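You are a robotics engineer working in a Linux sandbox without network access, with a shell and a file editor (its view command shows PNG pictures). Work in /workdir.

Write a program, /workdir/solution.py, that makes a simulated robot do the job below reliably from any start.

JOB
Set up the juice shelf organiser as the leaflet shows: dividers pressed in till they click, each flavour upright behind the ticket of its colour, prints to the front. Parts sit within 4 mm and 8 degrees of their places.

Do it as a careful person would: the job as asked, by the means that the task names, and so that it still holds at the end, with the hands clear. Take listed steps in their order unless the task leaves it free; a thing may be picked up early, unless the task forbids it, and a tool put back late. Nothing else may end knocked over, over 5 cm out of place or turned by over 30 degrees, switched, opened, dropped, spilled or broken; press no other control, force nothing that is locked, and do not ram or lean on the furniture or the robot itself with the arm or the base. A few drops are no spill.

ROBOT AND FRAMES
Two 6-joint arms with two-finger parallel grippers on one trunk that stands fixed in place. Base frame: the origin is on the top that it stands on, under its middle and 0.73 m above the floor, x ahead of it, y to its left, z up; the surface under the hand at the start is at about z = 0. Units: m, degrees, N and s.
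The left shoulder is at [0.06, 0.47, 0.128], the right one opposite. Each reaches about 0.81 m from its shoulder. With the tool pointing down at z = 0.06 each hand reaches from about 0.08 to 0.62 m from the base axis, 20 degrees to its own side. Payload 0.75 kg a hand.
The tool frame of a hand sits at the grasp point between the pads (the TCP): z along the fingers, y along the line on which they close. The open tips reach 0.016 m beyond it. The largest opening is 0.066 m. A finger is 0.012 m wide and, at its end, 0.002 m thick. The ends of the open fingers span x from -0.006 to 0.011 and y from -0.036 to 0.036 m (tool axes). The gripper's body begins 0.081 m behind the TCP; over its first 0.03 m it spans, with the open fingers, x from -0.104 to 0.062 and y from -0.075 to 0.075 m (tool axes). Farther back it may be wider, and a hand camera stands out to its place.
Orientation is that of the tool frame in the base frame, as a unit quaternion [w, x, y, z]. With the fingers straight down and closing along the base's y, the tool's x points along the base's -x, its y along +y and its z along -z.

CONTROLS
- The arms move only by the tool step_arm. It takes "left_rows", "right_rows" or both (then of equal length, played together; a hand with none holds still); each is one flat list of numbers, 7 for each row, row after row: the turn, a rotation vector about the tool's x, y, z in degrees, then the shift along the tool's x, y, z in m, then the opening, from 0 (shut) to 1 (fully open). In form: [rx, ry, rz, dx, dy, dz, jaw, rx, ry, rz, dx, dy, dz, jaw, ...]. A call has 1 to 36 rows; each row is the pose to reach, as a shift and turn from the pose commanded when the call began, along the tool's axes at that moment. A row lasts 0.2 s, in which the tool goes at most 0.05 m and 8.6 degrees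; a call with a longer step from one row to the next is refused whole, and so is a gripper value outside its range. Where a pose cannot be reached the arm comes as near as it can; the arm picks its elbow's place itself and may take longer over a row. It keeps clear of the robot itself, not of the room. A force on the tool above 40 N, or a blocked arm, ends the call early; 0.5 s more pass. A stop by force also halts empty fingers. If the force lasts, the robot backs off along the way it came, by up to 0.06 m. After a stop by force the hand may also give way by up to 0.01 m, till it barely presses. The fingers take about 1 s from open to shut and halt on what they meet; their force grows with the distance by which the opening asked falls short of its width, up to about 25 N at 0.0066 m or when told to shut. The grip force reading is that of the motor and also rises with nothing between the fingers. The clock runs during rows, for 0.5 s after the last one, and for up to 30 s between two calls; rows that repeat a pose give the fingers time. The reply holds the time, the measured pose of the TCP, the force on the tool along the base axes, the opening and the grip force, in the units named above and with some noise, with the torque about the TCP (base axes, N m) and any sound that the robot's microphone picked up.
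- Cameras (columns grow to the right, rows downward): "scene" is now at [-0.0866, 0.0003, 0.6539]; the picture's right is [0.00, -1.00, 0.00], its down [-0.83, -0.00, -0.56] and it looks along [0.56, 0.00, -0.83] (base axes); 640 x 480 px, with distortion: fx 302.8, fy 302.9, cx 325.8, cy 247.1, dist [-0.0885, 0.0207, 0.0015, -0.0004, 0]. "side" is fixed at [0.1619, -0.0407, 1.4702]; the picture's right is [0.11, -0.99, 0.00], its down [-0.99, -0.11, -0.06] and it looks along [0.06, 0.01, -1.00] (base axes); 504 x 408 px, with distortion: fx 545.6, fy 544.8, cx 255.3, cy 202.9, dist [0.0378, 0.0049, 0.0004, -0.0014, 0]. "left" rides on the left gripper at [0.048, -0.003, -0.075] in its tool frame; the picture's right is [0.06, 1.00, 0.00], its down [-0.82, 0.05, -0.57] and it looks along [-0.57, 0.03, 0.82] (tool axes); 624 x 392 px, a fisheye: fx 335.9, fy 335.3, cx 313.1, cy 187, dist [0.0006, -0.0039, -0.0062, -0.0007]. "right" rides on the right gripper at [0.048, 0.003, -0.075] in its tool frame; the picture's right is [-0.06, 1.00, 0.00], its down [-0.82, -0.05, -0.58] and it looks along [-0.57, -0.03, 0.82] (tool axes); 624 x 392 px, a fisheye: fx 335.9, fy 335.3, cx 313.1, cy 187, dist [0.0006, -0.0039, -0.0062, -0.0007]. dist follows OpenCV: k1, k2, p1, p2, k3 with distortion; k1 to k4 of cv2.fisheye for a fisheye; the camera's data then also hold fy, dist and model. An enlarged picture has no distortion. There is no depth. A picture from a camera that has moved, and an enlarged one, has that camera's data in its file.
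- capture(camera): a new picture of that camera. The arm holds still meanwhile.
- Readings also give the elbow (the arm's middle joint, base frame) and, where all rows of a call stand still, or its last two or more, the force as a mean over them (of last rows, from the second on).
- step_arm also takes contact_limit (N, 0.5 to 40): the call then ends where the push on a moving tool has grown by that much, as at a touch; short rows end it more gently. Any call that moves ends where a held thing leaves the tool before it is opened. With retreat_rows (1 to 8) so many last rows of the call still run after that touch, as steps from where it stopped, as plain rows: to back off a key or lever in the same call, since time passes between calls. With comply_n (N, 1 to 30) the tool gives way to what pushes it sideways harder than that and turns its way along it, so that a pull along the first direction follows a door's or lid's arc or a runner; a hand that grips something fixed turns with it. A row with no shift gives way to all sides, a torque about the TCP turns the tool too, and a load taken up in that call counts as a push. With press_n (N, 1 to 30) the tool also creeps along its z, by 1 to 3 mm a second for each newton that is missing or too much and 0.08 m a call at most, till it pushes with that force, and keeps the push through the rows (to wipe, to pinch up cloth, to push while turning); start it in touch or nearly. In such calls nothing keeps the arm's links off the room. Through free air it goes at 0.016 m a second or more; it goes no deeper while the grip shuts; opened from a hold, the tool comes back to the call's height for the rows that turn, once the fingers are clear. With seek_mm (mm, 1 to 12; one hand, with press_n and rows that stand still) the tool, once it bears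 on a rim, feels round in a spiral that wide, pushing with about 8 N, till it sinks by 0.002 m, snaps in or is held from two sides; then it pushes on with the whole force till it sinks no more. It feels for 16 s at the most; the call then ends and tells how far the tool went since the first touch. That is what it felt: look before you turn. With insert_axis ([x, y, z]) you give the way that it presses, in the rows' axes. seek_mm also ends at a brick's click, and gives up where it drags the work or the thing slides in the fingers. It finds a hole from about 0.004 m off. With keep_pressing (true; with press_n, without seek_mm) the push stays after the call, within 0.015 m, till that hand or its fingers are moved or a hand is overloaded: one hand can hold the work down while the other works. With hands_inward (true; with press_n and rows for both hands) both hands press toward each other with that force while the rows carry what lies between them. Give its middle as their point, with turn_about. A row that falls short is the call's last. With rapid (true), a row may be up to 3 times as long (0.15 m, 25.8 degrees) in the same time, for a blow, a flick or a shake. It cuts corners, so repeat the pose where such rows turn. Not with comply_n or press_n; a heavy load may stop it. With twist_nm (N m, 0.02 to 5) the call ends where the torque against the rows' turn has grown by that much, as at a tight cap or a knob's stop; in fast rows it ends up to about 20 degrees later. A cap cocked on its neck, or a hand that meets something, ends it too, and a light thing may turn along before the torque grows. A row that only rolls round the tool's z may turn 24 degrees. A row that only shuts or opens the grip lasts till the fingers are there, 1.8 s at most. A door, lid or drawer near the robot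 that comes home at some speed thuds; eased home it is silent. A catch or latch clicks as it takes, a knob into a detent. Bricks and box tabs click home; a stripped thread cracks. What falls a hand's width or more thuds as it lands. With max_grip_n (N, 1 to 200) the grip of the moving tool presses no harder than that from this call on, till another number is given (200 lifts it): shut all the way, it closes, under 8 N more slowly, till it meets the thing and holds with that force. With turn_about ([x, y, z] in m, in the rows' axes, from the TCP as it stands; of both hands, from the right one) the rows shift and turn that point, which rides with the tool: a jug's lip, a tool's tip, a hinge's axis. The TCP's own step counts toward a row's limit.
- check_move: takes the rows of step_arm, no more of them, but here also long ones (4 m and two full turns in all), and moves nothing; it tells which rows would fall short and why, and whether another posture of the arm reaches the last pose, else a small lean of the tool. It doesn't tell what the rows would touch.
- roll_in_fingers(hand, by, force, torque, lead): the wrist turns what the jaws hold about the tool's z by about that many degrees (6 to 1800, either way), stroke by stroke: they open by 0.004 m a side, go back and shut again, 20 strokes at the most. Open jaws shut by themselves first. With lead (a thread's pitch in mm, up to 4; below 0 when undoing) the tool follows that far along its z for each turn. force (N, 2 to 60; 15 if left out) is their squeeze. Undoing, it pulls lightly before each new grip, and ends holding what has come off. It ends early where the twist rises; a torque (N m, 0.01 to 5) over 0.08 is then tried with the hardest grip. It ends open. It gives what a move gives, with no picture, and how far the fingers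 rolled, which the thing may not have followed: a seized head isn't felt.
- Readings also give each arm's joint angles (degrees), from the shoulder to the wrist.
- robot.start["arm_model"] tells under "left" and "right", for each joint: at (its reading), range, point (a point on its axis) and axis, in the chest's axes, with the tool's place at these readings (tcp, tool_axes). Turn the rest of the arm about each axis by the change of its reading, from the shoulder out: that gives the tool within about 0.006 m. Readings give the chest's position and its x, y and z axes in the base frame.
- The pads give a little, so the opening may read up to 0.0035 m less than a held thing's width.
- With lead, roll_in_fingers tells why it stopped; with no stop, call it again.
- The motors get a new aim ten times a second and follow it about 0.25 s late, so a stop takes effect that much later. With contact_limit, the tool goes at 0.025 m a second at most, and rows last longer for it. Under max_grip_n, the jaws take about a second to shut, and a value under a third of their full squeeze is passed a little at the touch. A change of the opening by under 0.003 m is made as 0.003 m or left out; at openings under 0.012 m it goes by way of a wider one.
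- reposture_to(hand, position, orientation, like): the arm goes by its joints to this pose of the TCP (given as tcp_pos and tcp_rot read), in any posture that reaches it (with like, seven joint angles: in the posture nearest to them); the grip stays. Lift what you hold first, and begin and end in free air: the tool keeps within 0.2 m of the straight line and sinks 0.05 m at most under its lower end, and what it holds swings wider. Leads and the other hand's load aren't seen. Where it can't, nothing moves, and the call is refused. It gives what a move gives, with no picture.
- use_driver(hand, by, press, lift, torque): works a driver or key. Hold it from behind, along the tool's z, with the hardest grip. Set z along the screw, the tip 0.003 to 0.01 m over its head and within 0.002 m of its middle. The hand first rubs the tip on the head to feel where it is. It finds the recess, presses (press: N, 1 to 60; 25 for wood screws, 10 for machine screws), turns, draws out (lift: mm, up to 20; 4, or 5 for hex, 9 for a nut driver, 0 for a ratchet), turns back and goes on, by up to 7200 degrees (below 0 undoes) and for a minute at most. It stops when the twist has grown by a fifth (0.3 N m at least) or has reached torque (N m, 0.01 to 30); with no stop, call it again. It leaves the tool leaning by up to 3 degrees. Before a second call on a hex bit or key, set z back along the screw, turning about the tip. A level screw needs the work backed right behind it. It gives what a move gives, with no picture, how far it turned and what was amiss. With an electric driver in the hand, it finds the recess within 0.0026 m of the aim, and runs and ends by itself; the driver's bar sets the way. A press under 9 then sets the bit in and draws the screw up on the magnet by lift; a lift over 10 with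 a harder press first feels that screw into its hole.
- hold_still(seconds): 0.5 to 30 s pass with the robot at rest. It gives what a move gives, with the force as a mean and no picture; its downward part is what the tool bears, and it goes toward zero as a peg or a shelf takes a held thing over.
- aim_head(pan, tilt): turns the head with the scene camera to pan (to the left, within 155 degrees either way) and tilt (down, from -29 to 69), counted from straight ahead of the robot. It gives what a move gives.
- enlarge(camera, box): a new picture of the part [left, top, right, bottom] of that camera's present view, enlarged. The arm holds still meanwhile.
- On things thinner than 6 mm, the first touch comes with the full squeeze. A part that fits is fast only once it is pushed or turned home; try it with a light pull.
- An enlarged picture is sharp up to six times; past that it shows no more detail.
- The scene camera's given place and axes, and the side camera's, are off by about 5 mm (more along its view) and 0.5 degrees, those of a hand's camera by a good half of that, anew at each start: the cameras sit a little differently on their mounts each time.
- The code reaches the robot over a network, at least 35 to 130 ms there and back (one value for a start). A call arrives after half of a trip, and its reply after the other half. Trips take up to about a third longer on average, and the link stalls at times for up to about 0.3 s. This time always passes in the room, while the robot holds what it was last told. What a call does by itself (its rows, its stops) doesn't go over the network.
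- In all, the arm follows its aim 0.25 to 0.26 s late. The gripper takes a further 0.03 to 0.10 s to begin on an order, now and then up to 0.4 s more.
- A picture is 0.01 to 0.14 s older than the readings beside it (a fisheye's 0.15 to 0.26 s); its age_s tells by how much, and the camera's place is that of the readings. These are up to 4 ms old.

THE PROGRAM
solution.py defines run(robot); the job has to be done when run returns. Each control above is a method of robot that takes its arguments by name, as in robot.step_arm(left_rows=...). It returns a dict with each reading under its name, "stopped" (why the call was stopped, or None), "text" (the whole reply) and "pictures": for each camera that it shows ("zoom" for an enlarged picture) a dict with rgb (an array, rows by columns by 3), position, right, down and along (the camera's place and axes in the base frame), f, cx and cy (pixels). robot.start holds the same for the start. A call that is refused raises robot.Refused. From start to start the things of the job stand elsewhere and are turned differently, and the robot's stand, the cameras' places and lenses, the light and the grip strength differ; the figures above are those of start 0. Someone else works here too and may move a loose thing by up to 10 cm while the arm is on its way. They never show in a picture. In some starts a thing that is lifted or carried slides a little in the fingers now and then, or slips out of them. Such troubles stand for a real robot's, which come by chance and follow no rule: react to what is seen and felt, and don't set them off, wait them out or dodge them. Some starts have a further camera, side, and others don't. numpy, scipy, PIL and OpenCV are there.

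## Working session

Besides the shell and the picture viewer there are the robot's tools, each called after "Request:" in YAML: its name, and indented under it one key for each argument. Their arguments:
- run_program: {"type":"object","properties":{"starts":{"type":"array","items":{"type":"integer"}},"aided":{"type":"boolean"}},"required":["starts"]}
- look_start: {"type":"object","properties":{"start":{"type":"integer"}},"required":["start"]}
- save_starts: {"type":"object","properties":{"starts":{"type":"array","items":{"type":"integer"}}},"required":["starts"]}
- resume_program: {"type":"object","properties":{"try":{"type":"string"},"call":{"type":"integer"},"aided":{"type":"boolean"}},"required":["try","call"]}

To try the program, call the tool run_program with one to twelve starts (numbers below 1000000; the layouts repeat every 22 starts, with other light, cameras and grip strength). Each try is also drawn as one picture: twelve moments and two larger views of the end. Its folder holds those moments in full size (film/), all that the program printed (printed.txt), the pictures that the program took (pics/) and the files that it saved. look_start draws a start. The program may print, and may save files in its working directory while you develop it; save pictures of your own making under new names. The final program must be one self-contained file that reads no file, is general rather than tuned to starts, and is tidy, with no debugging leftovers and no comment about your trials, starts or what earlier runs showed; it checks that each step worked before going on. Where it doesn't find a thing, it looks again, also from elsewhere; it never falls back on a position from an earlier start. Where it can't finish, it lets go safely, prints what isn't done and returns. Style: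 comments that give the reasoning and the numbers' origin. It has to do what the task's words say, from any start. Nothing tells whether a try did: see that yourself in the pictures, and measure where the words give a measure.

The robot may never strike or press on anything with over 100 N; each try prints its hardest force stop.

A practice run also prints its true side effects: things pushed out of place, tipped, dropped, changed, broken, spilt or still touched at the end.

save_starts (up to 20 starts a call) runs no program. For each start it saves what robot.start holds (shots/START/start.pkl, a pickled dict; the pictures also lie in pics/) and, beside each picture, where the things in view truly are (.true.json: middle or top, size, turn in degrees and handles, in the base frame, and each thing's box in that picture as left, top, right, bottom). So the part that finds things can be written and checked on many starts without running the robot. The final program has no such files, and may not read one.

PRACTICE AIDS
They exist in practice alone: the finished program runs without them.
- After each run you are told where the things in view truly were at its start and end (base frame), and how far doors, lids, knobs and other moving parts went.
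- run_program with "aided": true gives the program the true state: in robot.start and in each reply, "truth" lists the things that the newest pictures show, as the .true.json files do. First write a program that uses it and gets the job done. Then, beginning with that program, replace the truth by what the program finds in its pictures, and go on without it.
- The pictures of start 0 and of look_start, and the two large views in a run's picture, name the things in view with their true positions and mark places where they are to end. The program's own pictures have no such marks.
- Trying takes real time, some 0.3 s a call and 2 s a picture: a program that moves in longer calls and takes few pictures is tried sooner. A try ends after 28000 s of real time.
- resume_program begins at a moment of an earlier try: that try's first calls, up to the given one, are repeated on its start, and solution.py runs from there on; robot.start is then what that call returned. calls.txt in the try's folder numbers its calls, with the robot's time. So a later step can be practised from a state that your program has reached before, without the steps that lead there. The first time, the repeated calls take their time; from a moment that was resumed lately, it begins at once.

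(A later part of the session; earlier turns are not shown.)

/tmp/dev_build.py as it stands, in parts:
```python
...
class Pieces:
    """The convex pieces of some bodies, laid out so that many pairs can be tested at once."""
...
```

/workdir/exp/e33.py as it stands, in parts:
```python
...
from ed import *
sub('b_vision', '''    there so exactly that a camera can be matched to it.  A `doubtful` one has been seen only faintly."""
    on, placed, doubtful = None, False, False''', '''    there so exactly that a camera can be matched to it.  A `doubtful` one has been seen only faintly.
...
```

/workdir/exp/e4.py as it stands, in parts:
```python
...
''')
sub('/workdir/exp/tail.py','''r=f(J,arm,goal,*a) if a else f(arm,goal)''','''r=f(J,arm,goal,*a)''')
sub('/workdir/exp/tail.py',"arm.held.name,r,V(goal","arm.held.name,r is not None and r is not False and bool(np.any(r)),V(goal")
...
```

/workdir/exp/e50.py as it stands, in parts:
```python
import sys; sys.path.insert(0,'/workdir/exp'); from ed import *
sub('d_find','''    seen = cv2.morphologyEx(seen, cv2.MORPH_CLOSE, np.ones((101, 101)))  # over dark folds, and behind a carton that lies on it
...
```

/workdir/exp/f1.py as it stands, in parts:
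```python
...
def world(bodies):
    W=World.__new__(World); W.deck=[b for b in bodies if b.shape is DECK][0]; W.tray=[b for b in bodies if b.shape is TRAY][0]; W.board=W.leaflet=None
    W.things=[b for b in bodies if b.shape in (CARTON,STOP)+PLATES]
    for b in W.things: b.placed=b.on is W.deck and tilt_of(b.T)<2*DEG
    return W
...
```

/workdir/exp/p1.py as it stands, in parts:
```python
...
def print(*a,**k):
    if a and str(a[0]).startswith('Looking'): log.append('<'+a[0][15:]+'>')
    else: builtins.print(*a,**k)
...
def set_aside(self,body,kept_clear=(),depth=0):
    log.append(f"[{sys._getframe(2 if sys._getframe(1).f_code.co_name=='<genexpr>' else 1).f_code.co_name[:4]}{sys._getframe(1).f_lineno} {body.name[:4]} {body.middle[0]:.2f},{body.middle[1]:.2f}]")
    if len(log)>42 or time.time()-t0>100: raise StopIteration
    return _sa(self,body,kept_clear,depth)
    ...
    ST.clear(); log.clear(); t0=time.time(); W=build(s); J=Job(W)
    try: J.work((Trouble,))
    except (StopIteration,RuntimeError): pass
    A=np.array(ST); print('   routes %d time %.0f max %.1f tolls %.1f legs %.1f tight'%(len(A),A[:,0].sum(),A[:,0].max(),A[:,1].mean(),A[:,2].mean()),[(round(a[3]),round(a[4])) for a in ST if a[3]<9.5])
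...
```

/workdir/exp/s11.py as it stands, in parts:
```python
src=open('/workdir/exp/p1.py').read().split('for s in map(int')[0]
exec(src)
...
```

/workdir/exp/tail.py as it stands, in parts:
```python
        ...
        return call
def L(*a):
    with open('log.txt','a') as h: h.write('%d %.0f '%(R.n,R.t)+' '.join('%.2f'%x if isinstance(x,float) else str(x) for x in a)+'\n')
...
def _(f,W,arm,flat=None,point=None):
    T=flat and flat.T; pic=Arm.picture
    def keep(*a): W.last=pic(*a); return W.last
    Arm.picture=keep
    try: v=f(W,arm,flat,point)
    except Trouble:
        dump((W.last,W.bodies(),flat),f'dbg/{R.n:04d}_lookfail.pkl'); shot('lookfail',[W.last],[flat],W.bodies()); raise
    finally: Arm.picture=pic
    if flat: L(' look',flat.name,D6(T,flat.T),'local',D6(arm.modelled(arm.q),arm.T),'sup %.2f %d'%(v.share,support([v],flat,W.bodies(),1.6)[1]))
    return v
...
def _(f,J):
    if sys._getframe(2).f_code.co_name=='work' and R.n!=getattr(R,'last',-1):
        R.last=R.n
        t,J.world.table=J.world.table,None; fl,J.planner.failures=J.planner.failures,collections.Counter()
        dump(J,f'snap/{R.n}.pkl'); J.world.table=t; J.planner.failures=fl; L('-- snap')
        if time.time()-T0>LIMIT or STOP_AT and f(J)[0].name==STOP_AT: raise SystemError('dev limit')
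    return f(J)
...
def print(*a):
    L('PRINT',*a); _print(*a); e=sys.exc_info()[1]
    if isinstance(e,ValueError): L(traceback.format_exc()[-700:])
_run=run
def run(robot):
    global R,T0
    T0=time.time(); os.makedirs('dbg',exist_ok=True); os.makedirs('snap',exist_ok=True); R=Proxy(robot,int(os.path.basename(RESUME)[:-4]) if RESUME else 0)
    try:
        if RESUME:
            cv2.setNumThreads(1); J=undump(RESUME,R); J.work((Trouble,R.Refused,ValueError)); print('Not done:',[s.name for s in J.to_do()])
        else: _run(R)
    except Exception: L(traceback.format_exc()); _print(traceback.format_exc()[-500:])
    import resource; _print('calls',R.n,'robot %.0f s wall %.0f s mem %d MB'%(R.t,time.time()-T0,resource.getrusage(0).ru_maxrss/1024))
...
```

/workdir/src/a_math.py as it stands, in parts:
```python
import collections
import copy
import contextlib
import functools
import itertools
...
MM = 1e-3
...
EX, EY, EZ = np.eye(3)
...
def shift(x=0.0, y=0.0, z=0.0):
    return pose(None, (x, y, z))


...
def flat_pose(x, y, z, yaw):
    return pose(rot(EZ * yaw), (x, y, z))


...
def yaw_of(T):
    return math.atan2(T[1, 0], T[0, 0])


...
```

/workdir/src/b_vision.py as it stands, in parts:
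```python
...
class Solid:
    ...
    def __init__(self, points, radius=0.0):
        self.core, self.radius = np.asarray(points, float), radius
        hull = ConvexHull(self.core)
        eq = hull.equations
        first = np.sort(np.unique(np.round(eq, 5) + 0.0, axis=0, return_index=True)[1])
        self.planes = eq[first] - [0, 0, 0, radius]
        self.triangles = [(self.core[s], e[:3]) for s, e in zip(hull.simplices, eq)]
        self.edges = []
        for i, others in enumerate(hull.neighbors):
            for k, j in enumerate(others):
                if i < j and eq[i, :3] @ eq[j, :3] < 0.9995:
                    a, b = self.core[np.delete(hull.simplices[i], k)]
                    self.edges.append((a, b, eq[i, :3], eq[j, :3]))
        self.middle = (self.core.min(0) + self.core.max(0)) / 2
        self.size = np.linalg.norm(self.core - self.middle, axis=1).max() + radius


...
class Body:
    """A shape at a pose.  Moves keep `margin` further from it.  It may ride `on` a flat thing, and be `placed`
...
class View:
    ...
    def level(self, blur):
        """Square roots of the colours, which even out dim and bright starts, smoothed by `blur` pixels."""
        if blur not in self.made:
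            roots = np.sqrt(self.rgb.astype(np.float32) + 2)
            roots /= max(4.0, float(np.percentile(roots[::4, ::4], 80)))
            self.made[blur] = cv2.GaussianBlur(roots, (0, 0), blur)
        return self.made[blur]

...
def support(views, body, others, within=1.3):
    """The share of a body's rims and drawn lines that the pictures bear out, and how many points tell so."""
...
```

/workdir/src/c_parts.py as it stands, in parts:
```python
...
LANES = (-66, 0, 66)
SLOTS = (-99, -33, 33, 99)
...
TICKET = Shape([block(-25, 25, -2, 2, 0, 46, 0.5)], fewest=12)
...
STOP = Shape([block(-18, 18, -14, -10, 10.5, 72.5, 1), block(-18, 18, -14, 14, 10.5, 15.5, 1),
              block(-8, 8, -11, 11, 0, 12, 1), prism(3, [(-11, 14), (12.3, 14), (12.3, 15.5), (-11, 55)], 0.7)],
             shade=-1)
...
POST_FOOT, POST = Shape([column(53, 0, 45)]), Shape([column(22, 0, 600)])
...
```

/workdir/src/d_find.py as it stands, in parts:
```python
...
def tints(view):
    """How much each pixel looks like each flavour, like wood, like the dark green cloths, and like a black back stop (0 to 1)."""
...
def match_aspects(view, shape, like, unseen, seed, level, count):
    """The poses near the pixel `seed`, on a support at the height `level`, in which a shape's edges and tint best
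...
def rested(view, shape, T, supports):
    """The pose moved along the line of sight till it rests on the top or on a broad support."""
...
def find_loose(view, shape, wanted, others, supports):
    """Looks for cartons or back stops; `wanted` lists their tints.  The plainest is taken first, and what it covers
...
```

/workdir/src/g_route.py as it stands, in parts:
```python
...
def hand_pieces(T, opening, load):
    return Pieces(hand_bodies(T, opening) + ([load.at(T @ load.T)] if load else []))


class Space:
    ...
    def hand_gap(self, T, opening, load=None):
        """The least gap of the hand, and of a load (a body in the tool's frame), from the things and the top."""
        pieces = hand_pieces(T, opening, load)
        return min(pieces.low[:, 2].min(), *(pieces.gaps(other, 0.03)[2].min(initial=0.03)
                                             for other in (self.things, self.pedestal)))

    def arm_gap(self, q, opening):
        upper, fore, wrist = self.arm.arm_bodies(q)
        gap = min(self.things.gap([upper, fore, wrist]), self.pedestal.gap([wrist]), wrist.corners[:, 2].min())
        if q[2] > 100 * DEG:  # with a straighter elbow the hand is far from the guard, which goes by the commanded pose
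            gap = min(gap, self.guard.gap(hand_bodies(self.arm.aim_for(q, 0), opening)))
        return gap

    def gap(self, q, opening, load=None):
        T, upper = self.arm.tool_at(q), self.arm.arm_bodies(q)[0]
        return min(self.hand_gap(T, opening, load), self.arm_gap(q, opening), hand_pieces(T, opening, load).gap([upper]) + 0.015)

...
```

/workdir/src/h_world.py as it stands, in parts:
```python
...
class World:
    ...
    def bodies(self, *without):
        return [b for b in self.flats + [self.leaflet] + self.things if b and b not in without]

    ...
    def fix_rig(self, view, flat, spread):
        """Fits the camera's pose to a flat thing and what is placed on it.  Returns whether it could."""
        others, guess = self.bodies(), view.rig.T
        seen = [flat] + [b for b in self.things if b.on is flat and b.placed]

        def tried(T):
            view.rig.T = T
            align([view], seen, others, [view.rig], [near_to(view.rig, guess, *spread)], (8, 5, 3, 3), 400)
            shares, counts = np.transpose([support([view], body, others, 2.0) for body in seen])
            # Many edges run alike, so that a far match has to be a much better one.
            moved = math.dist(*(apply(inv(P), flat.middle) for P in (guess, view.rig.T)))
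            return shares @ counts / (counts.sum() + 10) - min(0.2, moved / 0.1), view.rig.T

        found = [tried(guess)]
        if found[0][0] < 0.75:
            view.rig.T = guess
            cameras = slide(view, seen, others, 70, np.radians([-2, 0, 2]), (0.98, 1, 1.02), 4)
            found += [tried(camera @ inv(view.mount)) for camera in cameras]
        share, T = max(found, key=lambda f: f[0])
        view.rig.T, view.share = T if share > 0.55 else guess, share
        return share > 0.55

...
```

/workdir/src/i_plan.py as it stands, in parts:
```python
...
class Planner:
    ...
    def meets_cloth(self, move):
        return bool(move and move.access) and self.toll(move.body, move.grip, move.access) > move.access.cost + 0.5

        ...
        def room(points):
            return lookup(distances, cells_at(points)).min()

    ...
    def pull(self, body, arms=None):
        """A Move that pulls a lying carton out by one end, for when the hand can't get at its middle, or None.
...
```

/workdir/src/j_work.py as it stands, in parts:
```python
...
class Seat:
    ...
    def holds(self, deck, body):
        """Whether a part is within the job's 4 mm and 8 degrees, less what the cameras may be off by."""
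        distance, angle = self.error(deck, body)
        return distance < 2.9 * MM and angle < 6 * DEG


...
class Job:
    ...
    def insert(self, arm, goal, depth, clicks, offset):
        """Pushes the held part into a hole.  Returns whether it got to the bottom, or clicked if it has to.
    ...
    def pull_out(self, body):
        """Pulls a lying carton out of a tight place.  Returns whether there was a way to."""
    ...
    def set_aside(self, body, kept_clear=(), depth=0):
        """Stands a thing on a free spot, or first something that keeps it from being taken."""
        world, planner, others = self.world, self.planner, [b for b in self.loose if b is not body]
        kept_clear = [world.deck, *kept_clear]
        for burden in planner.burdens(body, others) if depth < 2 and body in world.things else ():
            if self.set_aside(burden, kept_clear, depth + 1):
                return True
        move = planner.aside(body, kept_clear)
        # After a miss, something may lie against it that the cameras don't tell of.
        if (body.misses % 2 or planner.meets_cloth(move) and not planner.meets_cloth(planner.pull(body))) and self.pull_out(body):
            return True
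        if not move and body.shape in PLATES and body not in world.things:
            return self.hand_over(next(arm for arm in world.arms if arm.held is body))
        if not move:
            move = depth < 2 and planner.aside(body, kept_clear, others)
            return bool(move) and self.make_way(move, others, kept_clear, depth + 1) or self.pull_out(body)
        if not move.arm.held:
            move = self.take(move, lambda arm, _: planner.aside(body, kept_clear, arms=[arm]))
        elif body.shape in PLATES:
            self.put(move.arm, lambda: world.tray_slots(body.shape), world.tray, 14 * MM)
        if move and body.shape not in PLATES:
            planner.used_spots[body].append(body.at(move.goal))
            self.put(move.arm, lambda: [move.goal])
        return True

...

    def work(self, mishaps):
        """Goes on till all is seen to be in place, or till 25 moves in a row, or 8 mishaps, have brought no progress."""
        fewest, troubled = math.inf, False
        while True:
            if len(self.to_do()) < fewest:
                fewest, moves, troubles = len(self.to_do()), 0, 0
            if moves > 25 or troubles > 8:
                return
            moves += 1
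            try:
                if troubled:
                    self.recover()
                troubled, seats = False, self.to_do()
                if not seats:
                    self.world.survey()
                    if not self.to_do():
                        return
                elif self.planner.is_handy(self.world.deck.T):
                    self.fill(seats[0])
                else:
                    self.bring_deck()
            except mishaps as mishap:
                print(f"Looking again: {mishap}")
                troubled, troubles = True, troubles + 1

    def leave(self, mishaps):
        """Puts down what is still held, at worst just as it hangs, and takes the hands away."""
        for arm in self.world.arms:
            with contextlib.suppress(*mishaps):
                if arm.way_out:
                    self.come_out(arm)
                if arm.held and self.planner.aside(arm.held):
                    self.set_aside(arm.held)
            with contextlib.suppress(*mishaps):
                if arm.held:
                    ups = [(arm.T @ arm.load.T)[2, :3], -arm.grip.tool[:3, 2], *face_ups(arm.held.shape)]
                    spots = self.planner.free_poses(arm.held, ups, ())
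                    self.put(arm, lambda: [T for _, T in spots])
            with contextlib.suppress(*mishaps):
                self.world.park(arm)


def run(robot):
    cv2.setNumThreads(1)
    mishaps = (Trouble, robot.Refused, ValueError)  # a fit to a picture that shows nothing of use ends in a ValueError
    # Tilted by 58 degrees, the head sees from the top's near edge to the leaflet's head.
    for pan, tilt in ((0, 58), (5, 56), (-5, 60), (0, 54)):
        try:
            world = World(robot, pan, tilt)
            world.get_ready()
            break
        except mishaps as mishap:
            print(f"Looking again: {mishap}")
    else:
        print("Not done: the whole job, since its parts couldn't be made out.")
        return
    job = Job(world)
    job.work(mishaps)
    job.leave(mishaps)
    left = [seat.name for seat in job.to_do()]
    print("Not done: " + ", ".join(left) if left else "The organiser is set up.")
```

```bash
cd /workdir && cat > exp/e51.py <<'E'
import sys; sys.path.insert(0,'/workdir/exp'); from ed import *
sub('a_math','''import collections
import copy
import contextlib
''','''"""Sets up the juice shelf organiser in the leaflet's order: dividers, back stops, tickets, then the cartons.

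There is no depth, and the arms' readings are some degrees off, while the slots leave a millimetre or two.  So each
thing has a model whose edges are fitted to enlarged pictures, and the deck is the measure for everything else:
 - The head finds the things, and reads the lanes' colours off the leaflet.
 - Each hand takes pictures of the deck from several sides, which tell where it truly is for given readings.
 - The deck is slid to where both arms reach all of it.  What lies badly, or in the way, is stood up elsewhere first.
 - For each part the hand looks at it, grips it, sees how it sits in the fingers, puts it in by feel and looks again.
 - After any mishap, and at the end, the head looks over the whole table, and what is amiss is done anew.
"""
import collections
import contextlib
import copy
''')
sub('b_vision','''        self.triangles = [(self.core[s], e[:3]) for s, e in zip(hull.simplices, eq)]
''','')
sub('b_vision','dim and bright starts','dim and bright light')
sub('h_world','''        view.rig.T, view.share = T if share > 0.55 else guess, share
''','''        view.rig.T = T if share > 0.55 else guess
''')
sub('j_work','''    def work(self, mishaps):''','''    def work(self):''')
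sub('j_work','''            except mishaps as mishap:
                print(f"Looking again: {mishap}")
                troubled''','''            except Exception as mishap:  # also a refused call, or a fit to a picture that shows nothing of use
                print(f"Looking again: {mishap}")
                troubled''')
sub('j_work','''    def leave(self, mishaps):
        """Puts down what is still held, at worst just as it hangs, and takes the hands away."""''','''    def leave(self):
        """Puts down what is still held, at worst just as it hangs, and takes the hands away.
        A step that fails must not keep the next from being tried."""''')
p='/workdir/src/j_work.py'; s=open(p).read()
s=s.replace('suppress(*mishaps)','suppress(Exception)').replace('''    mishaps = (Trouble, robot.Refused, ValueError)  # a fit to a picture that shows nothing of use ends in a ValueError
''','').replace('except mishaps as','except Exception as').replace('job.work(mishaps)','job.work()').replace('job.leave(mishaps)','job.leave()')
open(p,'w').write(s)
p='/workdir/exp/tail.py'; s=open(p).read()
s=s.replace("(v.share,support([v],flat,W.bodies(),1.6)[1])","support([v],flat,W.bodies(),2.0)").replace("if isinstance(e,ValueError): L(","if e and not isinstance(e,Trouble): L(").replace("J.work((Trouble,R.Refused,ValueError))","J.work()").replace("raise SystemError('dev limit')","raise Limit").replace("except Exception: L(traceback","except BaseException: L(traceback").replace("def L(*a):","class Limit(BaseException): pass\ndef L(*a):")
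open(p,'w').write(s)
p='/workdir/exp/p1.py'; s=open(p).read()
s=s.replace("J.work((Trouble,))","J.work()").replace("raise StopIteration","raise SystemExit").replace("except (StopIteration,RuntimeError): pass","except SystemExit: pass"); open(p,'w').write(s)
E
python3 exp/e51.py; grep -n mishaps src/*.py | cut -c1-120; awk 'length>128{print FILENAME":"FNR": "$0}' src/*.py; sed -n '/^def fit_near/,$p' src/d_find.py
```

```text
src/j_work.py:455:        """Goes on till all is seen to be in place, or till 25 moves in a row, or 8 mishaps, have brou
src/d_find.py:182:             align([view], [body], others, [body], [near_to(body, body.T, (0.03, 0.03, 0.5 * MM), (0.3 * DEG, 0.3 * DEG, 8 * DEG))],
src/d_find.py:189:     """How much each pixel looks like each flavour, like wood, like the dark green cloths, and like a black back stop (0 to 1)."""
src/d_find.py:434:     poses = [rested(view, shape, T, supports) for T in match_aspects(view, shape, tints(view)[tint], unseen, seed, level, count)]
src/g_route.py:32:         return min(self.hand_gap(T, opening, load), self.arm_gap(q, opening), hand_pieces(T, opening, load).gap([upper]) + 0.015)
src/h_world.py:45:         self.fixed = [Body(POST_FOOT, np.eye(4), margin=5 * MM), Body(POST, shift(x=6 * MM) @ turn(EY, -12 * DEG), margin=8 * MM)]
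src/h_world.py:102:             slots = [flat.T @ shift(x * MM, -66 * MM * (shape is TICKET), 4 * MM) for x in (LANES if shape is TICKET else SLOTS)]
src/h_world.py:170:             for found in find_loose(view, shape, wanted, self.bodies() + list(mirages), self.bodies() if shape is STOP else self.flats):
src/i_plan.py:17:     STOP: [((0, -12, 62), EY, 4, 0, True), ((0, -12, 65), EY, 4, 0.1, True), ((0, -12, 60), EX, 36, 0.4, True), ((0, -3, 25), EX, 6, 0.5, True)] +
src/i_plan.py:195:                        if room((x, y)) > 0.032 and 0.2 < min(math.dist((x, y), arm.shoulder[:2, 3]) for arm in world.arms) < 0.5)
src/i_plan.py:218:                 spaces[a].hand_gap(T @ tools[k] @ shift(z=-back), handy[k].width + 0.012) > 2 * MM for back in (0, 0.05))), math.inf)
src/i_plan.py:269:         hand = Pieces([b for back in (0, 0.02, 0.05) for b in hand_bodies(giver.grip.tool @ shift(z=-back), giver.opening + 0.012)])
src/i_plan.py:334:                 way = [start, goal] if pivot is None else [start, *(flat_pose(*pivot, 0, yaw_of(T)) for T in (start, goal)), goal]
src/j_work.py:348:         if (body.misses % 2 or planner.meets_cloth(move) and not planner.meets_cloth(planner.pull(body))) and self.pull_out(body):
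src/j_work.py:383:             if not held and not body.unread and seat.holds(world.deck, body):  # it was put there, but a mishap kept it from being checked
def fit_near(view, shape, tint, seed, others, supports, unseen, count=12):
    """The likeliest poses of a loose thing at a pixel, best first, each with its evidence and share."""
    level = min(8 * MM, level_at(view.on_level(seed, 0.03), supports))
    poses = [rested(view, shape, T, supports) for T in match_aspects(view, shape, tints(view)[tint], unseen, seed, level, count)]
    for flat in supports if shape is STOP else ():
        sunk = [flat.T @ shift(*socket) @ turn(EZ, a) for socket in flat.shape.sockets for a in (0, math.pi)]
        poses += [T for T in sunk if math.dist(view.on_level(seed, 0.045), apply(T, shape.middle)) < 0.035]
    bodies = [Body(shape, T, tint, tint) for T in poses]
    return sorted(((*settle_fit([view], body, others, supports), body) for body in bodies), key=lambda f: -f[0])


def seeds(view, like, size, floor):
    """The middles of patches of a tint that are about `size` across or more, the fullest first."""
    span = size * view.f / np.linalg.norm(view.on_level(view.size / 2, 0.03) - view.T[:3, 3])
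    k = max(1, int(span / 10))
    small = cv2.GaussianBlur(cv2.resize(like, None, fx=1 / k, fy=1 / k, interpolation=cv2.INTER_AREA), (0, 0),
                             0.42 * span / k)
    small = small - 0.7 * cv2.GaussianBlur(small, (0, 0), 1.2 * span / k)  # wide patches are something else
    tops = np.argwhere((small == cv2.dilate(small, np.ones((9, 9)))) & (small > floor))
    return [(k * (np.array([u, v]) + 0.5) - 0.5) for v, u in tops[np.argsort(-small[tuple(tops.T)])]]


def covered(view, bodies):
    canvas = np.zeros(view.rgb.shape[:2], np.float32)
    for body in bodies:
        silhouette(view, body, canvas)
    return canvas


def cloth_heights(view):
    """How high a cloth may lie on each cell of the top: as far up as it is seen behind that, but no higher than
    8 cm, which a crumpled one comes to, and no steeper than 2 in 1 from its edge."""
    seen = cv2.morphologyEx(cv2.blur(tints(view)["cloth"], (7, 7)), cv2.MORPH_OPEN, np.ones((11, 11)))
    # Dark folds and cartons that lie on it leave gaps, and its edge may overhang by 25 pixels, about 2 cm.
    seen = cv2.erode(cv2.dilate(seen, np.ones((151, 151))), np.ones((101, 101)))
    x, y = np.meshgrid(*(np.arange(*span, CELL) for span in REACHED))
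    levels = [lookup(seen, view.project(np.dstack([x, y, np.full_like(x, z)]))) > 0.5 for z in np.arange(0, 0.08, CELL)]
    return CELL * np.minimum(np.cumprod(levels, axis=0).sum(0), 2 * cv2.distanceTransform(np.uint8(levels[0]), cv2.DIST_L2, 5))


def find_loose(view, shape, wanted, others, supports):
    """Looks for cartons or back stops; `wanted` lists their tints.  The plainest is taken first, and what it covers
    no longer counts for or against the rest, so that half-hidden things are found too."""
    wanted, found, tried = list(wanted), [], []
    unseen = covered(view, view.blockers + [b for b in others if b.tint])
    robot = cv2.blur(covered(view, view.blockers), (int(0.08 * view.f),) * 2) > 0.02  # its model may be two degrees off
    while wanted:
        for tint in set(wanted):
            like = tints(view)[tint] * (1 - cv2.dilate(unseen, np.ones((7, 7))))
            places = seeds(view, like, *((0.03, 0.16) if tint == "stop" else (0.045, 0.1)))
            places = [p for p in places if in_reach(view.on_level(p, 0.03)) and
                      not (tint == "stop" and robot[int(p[1]), int(p[0])])]
            for seed in places[:12]:
                if all(t != tint or np.linalg.norm(seed - s) > 0.012 * view.f for t, s, _ in tried):
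                    tried.append((tint, seed, fit_near(view, shape, tint, seed, others + found, supports, unseen)[0]))
        fits = [fit for tint, _, fit in tried if tint in wanted and fit[1] > 0.25]
        if not fits:
            break
        _, share, body = max(fits, key=lambda fit: fit[0])
        body.doubtful = share < 0.42
        wanted.remove(body.tint)
        found.append(body)
        silhouette(view, body, unseen)
        middle = view.project(body.middle)
        tried = [t for t in tried if np.linalg.norm(t[1] - middle) > 0.16 * view.f]
    return found


def small_things(view, bodies):
    return cv2.dilate(covered(view, [b for b in bodies if b.shape.size < 0.1]), np.ones((5, 5)))


def fallen_poses(view, seeds_, plate, others):
    """Fits of a fallen plate at some pixels, each with its evidence and share."""
    unseen = covered(view, view.blockers + [b for b in others if b.shape in (CARTON, STOP)])
    fits = [fit for seed in seeds_ for fit in fit_near(view, plate.shape, "new", seed, others, others, unseen, 16)]
    # It may have stayed on its foot, which is hard to make out if that is edge on.
    for seed, angle in itertools.product(seeds_, (0, -6, 6)):
        T = flat_pose(*view.on_level(seed, 0.04) - plate.shape.middle, yaw_of(plate.T) + angle * DEG)
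        body = Body(plate.shape, rested(view, plate.shape, T, others), tint="new")
        fits.append((*settle_fit([view], body, others, others, (14, 8, 5, 3, 3)), body))
    return fits


def find_fallen(view, before, plate, others, close=None):
    """The likeliest pose of a plate that has fallen near its pose, or None.  It is much the colour of the top, so it is
    told by what is new in the head's view since an earlier one.  `before` is that picture and its small_things.
    One view leaves it open whether the plate lies, leans or stands; a `close` view from a hand settles that."""
    ratio = np.subtract(*(np.log(cv2.GaussianBlur(rgb.astype(np.float32), (0, 0), 1.2) + 5) for rgb in (view.rgb, before[0])))
    # The light and the exposure change smoothly from place to place; a plate changes it by a fifth or more.
    ratio -= cv2.resize(cv2.medianBlur(np.ascontiguousarray(ratio[::48, ::48]), 5), ratio.shape[1::-1])
    like = np.clip(np.abs(ratio).max(2) / 0.08 - 1, 0, 1) * (1 - small_things(view, others)) * (1 - 0.6 * before[1])
    tints(view)["new"], under = like, np.r_[plate.middle[:2], min(0.03, plate.middle[2])]

    def distance(seed):
        return math.dist(view.on_level(seed, 0.02)[:2], under[:2])

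    places = sorted((seed for size in (0.6, 1.2) for seed in seeds(view, like, size * plate.shape.size, 0.04)), key=distance)
    places = [view.project(under)] + [seed for seed in places[:8] if distance(seed) < (0.05 if close else 0.2)]
    fits = [(total, body) for total, share, body in fallen_poses(view, places, plate, others) if share > 0.3]
    if close:
        tints(close)["new"] = np.full(close.rgb.shape[:2], 0.5, np.float32)
        places = [close.project(view.on_level(places[0], z)) for z in (0.005, 0.03)]
        bodies = [plate.at(plate.T)] + [fit[-1] for fit in sorted(fits, key=lambda fit: -fit[0])[:12]]
        bodies += [fit[-1] for fit in sorted(fallen_poses(close, places, plate, others), key=lambda fit: -fit[0])[:12]]
        fits = [(settle_fit([close], body, others, others, (14, 8, 5, 3, 3))[0],
                 *settle_fit([view], Body(body.shape, body.T, tint="new"), others, others, (4, 3)), body) for body in bodies]
        fits = [(near + far, body) for near, far, share, body in fits if share > 0.3]
    # It lands within some centimetres, and hardly on its head.
    fits = [(total - 0.5 * max(0, math.dist(body.middle[:2], under[:2]) - 0.04), body.T) for total, body in fits
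            if tilt_of(body.T) < 140 * DEG and evidence([close or view], Body(body.shape, body.T), others)[1] > 0.25]
    if not fits:
        return None
    # What seems to lie within a few degrees of level does lie level, and both fingertips have to get down to it.
    T, middle = max(fits, key=lambda fit: fit[0])[1], shift(*plate.shape.middle)
    normal = T[:3, plate.shape.corners.max(0).argmin()]
    if abs(normal[2]) > math.cos(7 * DEG):
        T = nudge(T @ middle, np.r_[0, 0, 0, np.cross(normal, EZ) * np.sign(normal[2])]) @ inv(middle)
        return rested(close or view, plate.shape, T, others)
    return T


def best_of(views, body, starts, others, beliefs, reaches=(10, 6, 4, 3, 3)):
    """Fits a body's edges from each of some poses, and leaves it at the best fit, whose share is returned.
    Its tint isn't used: close up, faces mirror what is around them."""
    others, found = [b for b in others if b is not body], []
    for T in starts:
        trial = Body(body.shape, T)
        held_to = beliefs(trial)
        align(views, [trial], others, [trial], held_to, reaches, most=250)
        total, share = evidence(views, trial, others)
        doubt = sum(np.sum(errors(trial.T) ** 2) for _, errors in held_to)
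        found.append((total - 1.5 * MM * doubt, share, trial.T))
    _, share, body.T = max(found, key=lambda f: f[0])
    return share


def in_slot(body):
    return body.shape in PLATES and not body.fallen


def fit_in_hole(views, body, T, others, metres=0.7 * MM):
    """Fits a part that stands in a hole at T.  That holds its foot, but a slot's play lets a plate lean by 5 degrees."""
    along = np.eye(3)[body.shape.corners.max(0)[:2].argmax()]
    lean = T[2, :3] @ np.cross(EZ, along)
    starts = [T @ turn(along, a * DEG - lean) for a in ((0, -2, 2, -4, 4) if body.shape in PLATES else (0,))]
    return best_of(views, body, starts, others, lambda b: [near_to(b, b.T, metres, 0.6 * DEG)], (6, 4, 3, 3))


def turn_dot_back(view, carton, others):
    """A carton's two wide faces look alike, but the foil dot for the straw is by its back right corner.
    Turns the pose about if need be, and returns whether the dot was seen."""
    spots = apply(carton.T, np.array([[(s * (13.3 + x), s * (11 + y), 120.2) for x, y in
                                       ((0, 0), (2, 0), (-2, 0), (0, 2), (0, -2))] for s in (1, -1)]) * MM)
    eye, uv = view.T[:3, 3], view.project(spots)
    blockers = [b for b in others if b is not carton] + view.blockers
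    if carton.T[:3, 2] @ unit(eye - spots[0, 0]) < 0.3 or not view.shows(uv).all() or hidden(spots[:, 0], eye, blockers).any():
        return False
    colours = lookup(view.rgb, uv).mean(1) + 1
    grey = colours.min(1) / colours.max(1)  # about 0.85 for foil, 0.2 to 0.6 for the print
    if grey[1] > grey[0]:
        carton.T = carton.T @ turn(EZ, math.pi)
    return abs(grey[0] - grey[1]) > 0.12


def read_ticket(view, ticket, others):
    """A ticket is nearly square, and blank on its back.  Turns its pose to agree with the face that a picture shows."""
    eye, middle, fits = view.T[:3, 3], shift(*TICKET.middle), []
    facing = ticket.T[:3, 1] @ unit(ticket.middle - eye)
    front = ticket.T @ turn(EZ, 0 if facing > 0 else math.pi)
    # The print looks much the same upside down and 5 mm lower, so each way round is tried at its best height.
    for quarters, lower in itertools.product(range(4), np.arange(-4, 5, 2) * MM):
        T = front @ middle @ turn(EY, quarters * math.pi / 2) @ inv(middle)
        points = apply(T, TICKET_PRINT[:, :3] - lower * EZ)
        uv = view.project(points)
        seen = view.shows(uv) & ~hidden(points, eye, [b for b in others if b is not ticket] + view.blockers)
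        if abs(facing) < 0.3 or seen.mean() < 0.45:
            return
        colours = lookup(view.rgb, uv[None])[0][seen] + 10
        fits.append((np.polyfit(TICKET_PRINT[seen, 3], 1 - colours.min(1) / colours.max(1), 1)[0], T))
    contrast, T = max(fits, key=lambda fit: fit[0])
    ticket.unread = contrast < 0.15  # it is 0.35 or more for the print
    ticket.T = front @ turn(EZ, math.pi) if ticket.unread else T


def flavours_at(view, patches, blockers):
    """Shares the flavours out among three patches of points, by their tints."""
    scores = []
    for points in patches:
        seen = ~hidden(points, view.T[:3, 3], blockers + view.blockers)
        uv = view.project(points)[None]
        scores.append({name: lookup(tints(view)[name], uv)[0] @ seen / (seen.sum() + 5) for name in FLAVOURS})
    return max(itertools.permutations(FLAVOURS), key=lambda order: sum(s[name] for s, name in zip(scores, order)))


def patch_on(T, xs, y, zs):
    return apply(T, np.array([(x, y, z) for x in np.linspace(*xs, 12) for z in np.linspace(*zs, 6)]) * MM)


def seen_share(view, body, others):
    """How much of a thing's outline isn't hidden."""
    bare = view.on(view.rig)
    bare.blockers = []
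    return Outline(view, body, others).length.sum() / (Outline(bare, body, []).length.sum() + MM)


def find_again(view, flat, others):
    """The best fit of a flat thing that has been moved."""
    if flat.shape is DECK:
        return find_deck(view, others)
    plates = search_flat(wood_view(view), WOOD_PATCH, 8 * MM, yaw_of(flat.T) + np.radians(np.arange(-44, 45, 2)), 4)
    return jiggled(view, best_fit(view, flat.shape, [T for T in plates if apart(T, flat.T)[0] < 0.15] + [flat.T],
                                  others, flat.name), others)
```

```bash
cd /workdir && cat > exp/e52.py <<'E'
import sys; sys.path.insert(0,'/workdir/exp'); from ed import *
sub('d_find','''like wood, like the dark green cloths, and like a black back stop (0 to 1)."""''','''wood, the dark green cloths and a black back stop (0 to 1)."""''')
sub('d_find','''    poses = [rested(view, shape, T, supports) for T in match_aspects(view, shape, tints(view)[tint], unseen, seed, level, count)]
''','''    matches = match_aspects(view, shape, tints(view)[tint], unseen, seed, level, count)
    poses = [rested(view, shape, T, supports) for T in matches]
''')
sub('g_route','''        return min(self.hand_gap(T, opening, load), self.arm_gap(q, opening), hand_pieces(T, opening, load).gap([upper]) + 0.015)
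''','''        return min(self.hand_gap(T, opening, load), self.arm_gap(q, opening),
                   hand_pieces(T, opening, load).gap([upper]) + 0.015)
''')
sub('h_world','''margin=5 * MM), Body(POST, shift''','''margin=5 * MM),
                      Body(POST, shift''')
sub('h_world','''            slots = [flat.T @ shift(x * MM, -66 * MM * (shape is TICKET), 4 * MM) for x in (LANES if shape is TICKET else SLOTS)]
''','''            xs, y = (LANES, -66) if shape is TICKET else (SLOTS, 0)
            slots = [flat.T @ shift(x * MM, y * MM, 4 * MM) for x in xs]
''')
sub('h_world','''            for found in find_loose(view, shape, wanted, self.bodies() + list(mirages), self.bodies() if shape is STOP else self.flats):
''','''            supports = self.bodies() if shape is STOP else self.flats
            for found in find_loose(view, shape, wanted, self.bodies() + list(mirages), supports):
''')
sub('i_plan','''0.1, True), ((0, -12, 60), EX, 36, 0.4, True), ((0, -3, 25), EX, 6, 0.5, True)] +''','''0.1, True),
           ((0, -12, 60), EX, 36, 0.4, True), ((0, -3, 25), EX, 6, 0.5, True)] +''')
sub('i_plan','''                       if room((x, y)) > 0.032 and 0.2 < min(''','''                       if room((x, y)) > 0.032 and
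                       0.2 < min(''')
sub('i_plan','''handy[k].width + 0.012) > 2 * MM for back in (0, 0.05))), math.inf)''','''handy[k].width + 0.012) > 2 * MM
                for back in (0, 0.05))), math.inf)''')
sub('i_plan','''        hand = Pieces([b for back in (0, 0.02, 0.05) for b in hand''','''        hand = Pieces([b for back in (0, 0.02, 0.05)
                       for b in hand''')
sub('i_plan','''                way = [start, goal] if pivot is None else [start, *(flat_pose(*pivot, 0, yaw_of(T)) for T in (start, goal)), goal]
''','''                turning = [] if pivot is None else [flat_pose(*pivot, 0, yaw_of(T)) for T in (start, goal)]
                way = [start, *turning, goal]
''')
sub('j_work','''        # After a miss, something may lie against it that the cameras don't tell of.
        if (body.misses % 2 or planner.meets_cloth(move) and not planner.meets_cloth(planner.pull(body))) and self.pull_out(body):
''','''        tucked_in = planner.meets_cloth(move) and not planner.meets_cloth(planner.pull(body))
        if (tucked_in or body.misses % 2) and self.pull_out(body):  # a miss may mean a fold that the head can't see
''')
sub('j_work','''            if not held and not body.unread and seat.holds(world.deck, body):  # it was put there, but a mishap kept it from being checked
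''','''            # It may have been put there, and a mishap have kept it from being checked.
            if not held and not body.unread and seat.holds(world.deck, body):
''')
E
python3 exp/e52.py; sed -n 178,186p src/d_find.py; python3 exp/unused.py | head -3; (./py exp/p1.py 0 1 2 3 4 5 6 7 8 9 10 > /tmp/a.txt &  ./py exp/p1.py 11 12 13 14 15 16 17 18 19 20 21 > /tmp/b.txt; wait); cat /tmp/a.txt /tmp/b.txt | grep -v routes | awk '{print $1,$2,$3, ($0~/</?"TROUBLE":""), ($0~/PULL/?"PULL":"")}' | tr '\n' ';'
```

```text
        for camera in slide(view, [rough], others, 130, np.radians([-4, -2, 0, 2, 4]), (0.96, 0.98, 1, 1.02, 1.04), 2):
            T = view.T @ inv(camera) @ rough.T
            foot = view.on_level(view.project(T[:3, 3]), 0)
            body = Body(LEAFLET, leaflet_pose(foot[0], foot[1], yaw_of(T)), "leaflet")
            align([view], [body], others, [body], [near_to(body, body.T, (0.03, 0.03, 0.5 * MM), (0.3 * DEG, 0.3 * DEG, 8 * DEG))],
                  (20, 12, 6, 3, 3), most=400)
            found.append((support([view], body, others, 2.0)[0], body))
    return max(found, key=lambda f: f[0], default=(0.0, None))

unused [('run', 3100)]
482 k = 3  # the search runs on a picture this many times smaller
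1147 told by what is new in the head's view since an earlier one.  `before` is that picture and its small_things.
0 left 0  ;1 left 0  ;2 left 0  ;3 left 0  ;4 left 0  ;5 left 0  ;6 left 0  ;7 left 0  ;8 left 0  ;9 left 0  ;10 left 0  ;11 left 0  ;12 left 0  ;13 left 0  ;14 left 0  ;15 left 0  ;16 left 0  ;17 left 0  ;18 left 0  ;19 left 0  ;20 left 0  ;21 left 0  ;
```

```bash
cd /workdir && ls && wc -l src/*.py && df -h /workdir | tail -1 && cat mk && ls runs | tail -8
```

```text
dev.py
ev
exp
lg
mk
mont.py
pics
py
runs
shots
solution.py
src
src_bak_025
src_bak_028
src_bak_031
src_bak_034
src_bak_038
src_bak_040
start0
v
   106 src/a_math.py
   400 src/b_vision.py
   123 src/c_parts.py
   644 src/d_find.py
    58 src/e_clear.py
   305 src/f_arm.py
   100 src/g_route.py
   484 src/h_world.py
   382 src/i_plan.py
   515 src/j_work.py
  3117 total
/dev/vda        252G   31G   51G  38% /
#!/bin/sh
# ./mk [LIMIT_S] [RESUME_SNAPSHOT] [STOP_AT] : dev build with logging
cd /workdir; cat src/*.py exp/hooks.py > solution.py
echo "LIMIT=${1:-9000}; RESUME='${2:+/workdir/}$2'; STOP_AT='$3'" >> solution.py; cat exp/tail.py >> solution.py
./py -c "compile(open('solution.py').read(),'s','exec')"
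038_start55
038_start56
038_start89
039_start50
039_start60
039_start65
039_start77
040_start60
```

```bash
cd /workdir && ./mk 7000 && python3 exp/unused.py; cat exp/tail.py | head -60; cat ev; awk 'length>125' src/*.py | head
```

```text
unused [('run', 3100)]
482 k = 3  # the search runs on a picture this many times smaller
1147 told by what is new in the head's view since an earlier one.  `before` is that picture and its small_things.
1187 for T in starts:
1231 # The print looks much the same upside down and 5 mm lower, so each way round is tried at its best height.
1295 """The convex pieces of some bodies, laid out so that many pairs can be tested at once."""
1705 over and over, and its legs are tried as they come up."""
1717 # The more legs have been tried, the less is hoped of the others.
2016 # Many edges run alike, so that a far match has to be a much better one.
2315 # A thing that has swung in the pads may seem to run into the fingers.
3084 A step that fails must not keep the next from being tried."""
longest 131 1
# ---- dev only: logging
class Proxy:
    def __init__(s,r,n=0): s.r=r; s.n=n; s.start=r.start; s.Refused=r.Refused; s.t=0; s.truth=[]
    def __getattr__(s,k):
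        f=getattr(s.r,k)
        def call(**a):
            s.n+=1
            try: out=f(**a)
            except s.Refused as e: L('REFUSED',k,str(e)[:300]); raise
            s.t=out.get('time',s.t); s.truth=out.get('truth') or s.truth
            if out.get('stopped'): L('STOPPED',k,out['stopped'][:200])
            for l in out['text'].splitlines():
                if l.startswith('heard'): L(l[:80])
            return out
        return call
class Limit(BaseException): pass
def L(*a):
    with open('log.txt','a') as h: h.write('%d %.0f '%(R.n,R.t)+' '.join('%.2f'%x if isinstance(x,float) else str(x) for x in a)+'\n')
def V(d): return '['+' '.join('%.1f'%x for x in d)+']'
def D6(A,B): return V(between(np.eye(4),inv(A)@B)/np.array([MM]*3+[DEG]*3))
def shot(tag,views,bodies,others):
    for k,v in enumerate(views): cv2.imwrite(f'dbg/{R.n:04d}_{tag}{k}.jpg',overlay(v,bodies,others))
def hook(cls,name):
    def deco(g):
        f=getattr(cls,name); setattr(cls,name,lambda *a,**k:g(f,*a,**k))
    return deco
def true_in_deck(body):
    d=[t for t in R.truth if t['name']=='lane deck']; c=[t for t in R.truth if np.linalg.norm(np.array(t.get('centre',[9,9,9]))-body.middle)<.02]
    if not d or not c: return ''
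    D=flat_pose(*d[0]['centre'][:2],0,d[0]['yaw']*DEG)
    return 'TRUE '+V(apply(inv(D),c[0]['centre'])/MM)+' yaw %.0f tilt %s'%(wrap((c[0]['yaw']-d[0]['yaw'])*DEG)/DEG,c[0].get('tilt'))
@hook(World,'look')
def _(f,W,arm,flat=None,point=None):
    T=flat and flat.T; pic=Arm.picture
    def keep(*a): W.last=pic(*a); return W.last
    Arm.picture=keep
    try: v=f(W,arm,flat,point)
    except Trouble:
        dump((W.last,W.bodies(),flat),f'dbg/{R.n:04d}_lookfail.pkl'); shot('lookfail',[W.last],[flat],W.bodies()); raise
    finally: Arm.picture=pic
    if flat: L(' look',flat.name,D6(T,flat.T),'local',D6(arm.modelled(arm.q),arm.T),'sup %.2f %d'%support([v],flat,W.bodies(),2.0))
    return v
@hook(World,'look_at')
def _(f,W,arm,b):
    T=b.T
    try: return f(W,arm,b)
    finally:
        L(' look_at',b.name,D6(T,b.T),'share %.2f'%evidence([W.last],b.at(b.T),W.bodies(b))[1]); shot('at',[W.last],[b],W.bodies()); dump((W.last,W.bodies(b),b,T),f'dbg/{R.n:04d}_at.pkl')
@hook(World,'look_in_hand')
def _(f,W,arm,views):
    g=arm.grip; s=f(W,arm,views); b=arm.held
    L(' in_hand',b.name,D6(inv(g.tool),inv(arm.grip.tool)),'share',s,'views',len(views),'open %.1f'%(arm.opening/MM),held_truth(W,arm)); shot('hand',views,[b.at(arm.T@inv(arm.grip.tool))],W.bodies()); dump((views,W.bodies(),b,arm.T,g,arm.grip,W.deck,arm.opening),f'dbg/{R.n:04d}_hand.pkl')
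    return s
@hook(Job,'grip')
def _(f,J,arm,b,g,o,over):
    L('grip',arm.hand,b.name,V(b.middle/MM),'at',V(apply(g.tool,PADS)/MM),'w %.0f lean %.0f open %.0f'%(g.width/MM,180-tilt_of(b.T@g.tool)/DEG,o/MM))
    try: return f(J,arm,b,g,o,over)
    finally: L(' gripped %.1f'%(arm.opening/MM),D6(b.T@g.tool,arm.T))
GOAL=[None]
@hook(Arm,'follow')
#!/bin/sh
# ./ev RUN : notable events
grep -e PRINT -e 'survey missing \[.[a-z]' -e ' check' -e 'lower.*False' -e DROPPED -e handover -e show -e ' search' -e STOPPED -e REFUSED -e Error -e 'heard: [^s]' /workdir/runs/$1/log.txt | grep -v 'check.*True 0.0' | sed 's/Looking again//; s/ yaw.*//; s/PRINT //; s/ carton//; s/ deg / /; s/ [0-9]*\.[0-9]\]/]/g' | awk '{k=$3$4$5$6$7; c[k]++; if(c[k]<=2 || $3=="check") {$2=""; print}}' | cut -c1-120
                         for z, rich in ((4, 1), (7, 1), (10, 1), (16, 0), (21, 0), (26, 0), (30.5, 1), (36, 0.5), (39, 0.5))])
    return jiggled(view, best_fit(view, DECK, [T @ flip for T in poses for flip in flips], list(others), "deck"), list(others))
            align([view], [body], others, [body], [near_to(body, body.T, (0.03, 0.03, 0.5 * MM), (0.3 * DEG, 0.3 * DEG, 8 * DEG))],
    return CELL * np.minimum(np.cumprod(levels, axis=0).sum(0), 2 * cv2.distanceTransform(np.uint8(levels[0]), cv2.DIST_L2, 5))
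    ratio = np.subtract(*(np.log(cv2.GaussianBlur(rgb.astype(np.float32), (0, 0), 1.2) + 5) for rgb in (view.rgb, before[0])))
    if carton.T[:3, 2] @ unit(eye - spots[0, 0]) < 0.3 or not view.shows(uv).all() or hidden(spots[:, 0], eye, blockers).any():
        self.errors = least_squares(misfit, self.errors / self.SPREAD, loss="soft_l1", f_scale=2, max_nfev=12).x * self.SPREAD
                    there = self.arm.joints(nudge(T, np.r_[step + (height - lowest) * EZ, np.cross(EZ, inward) * lean * DEG]))
                worth[view.shows(view.project(spots), 30) & ~hidden(spots, view.T[:3, 3], self.bodies() + view.blockers)] *= 0.1
                R = rot(np.cross(outward, EZ) * lean * DEG + outward * aside * DEG) @ pointing_down(0, 0, 0, yaw * DEG)[:3, :3]
```

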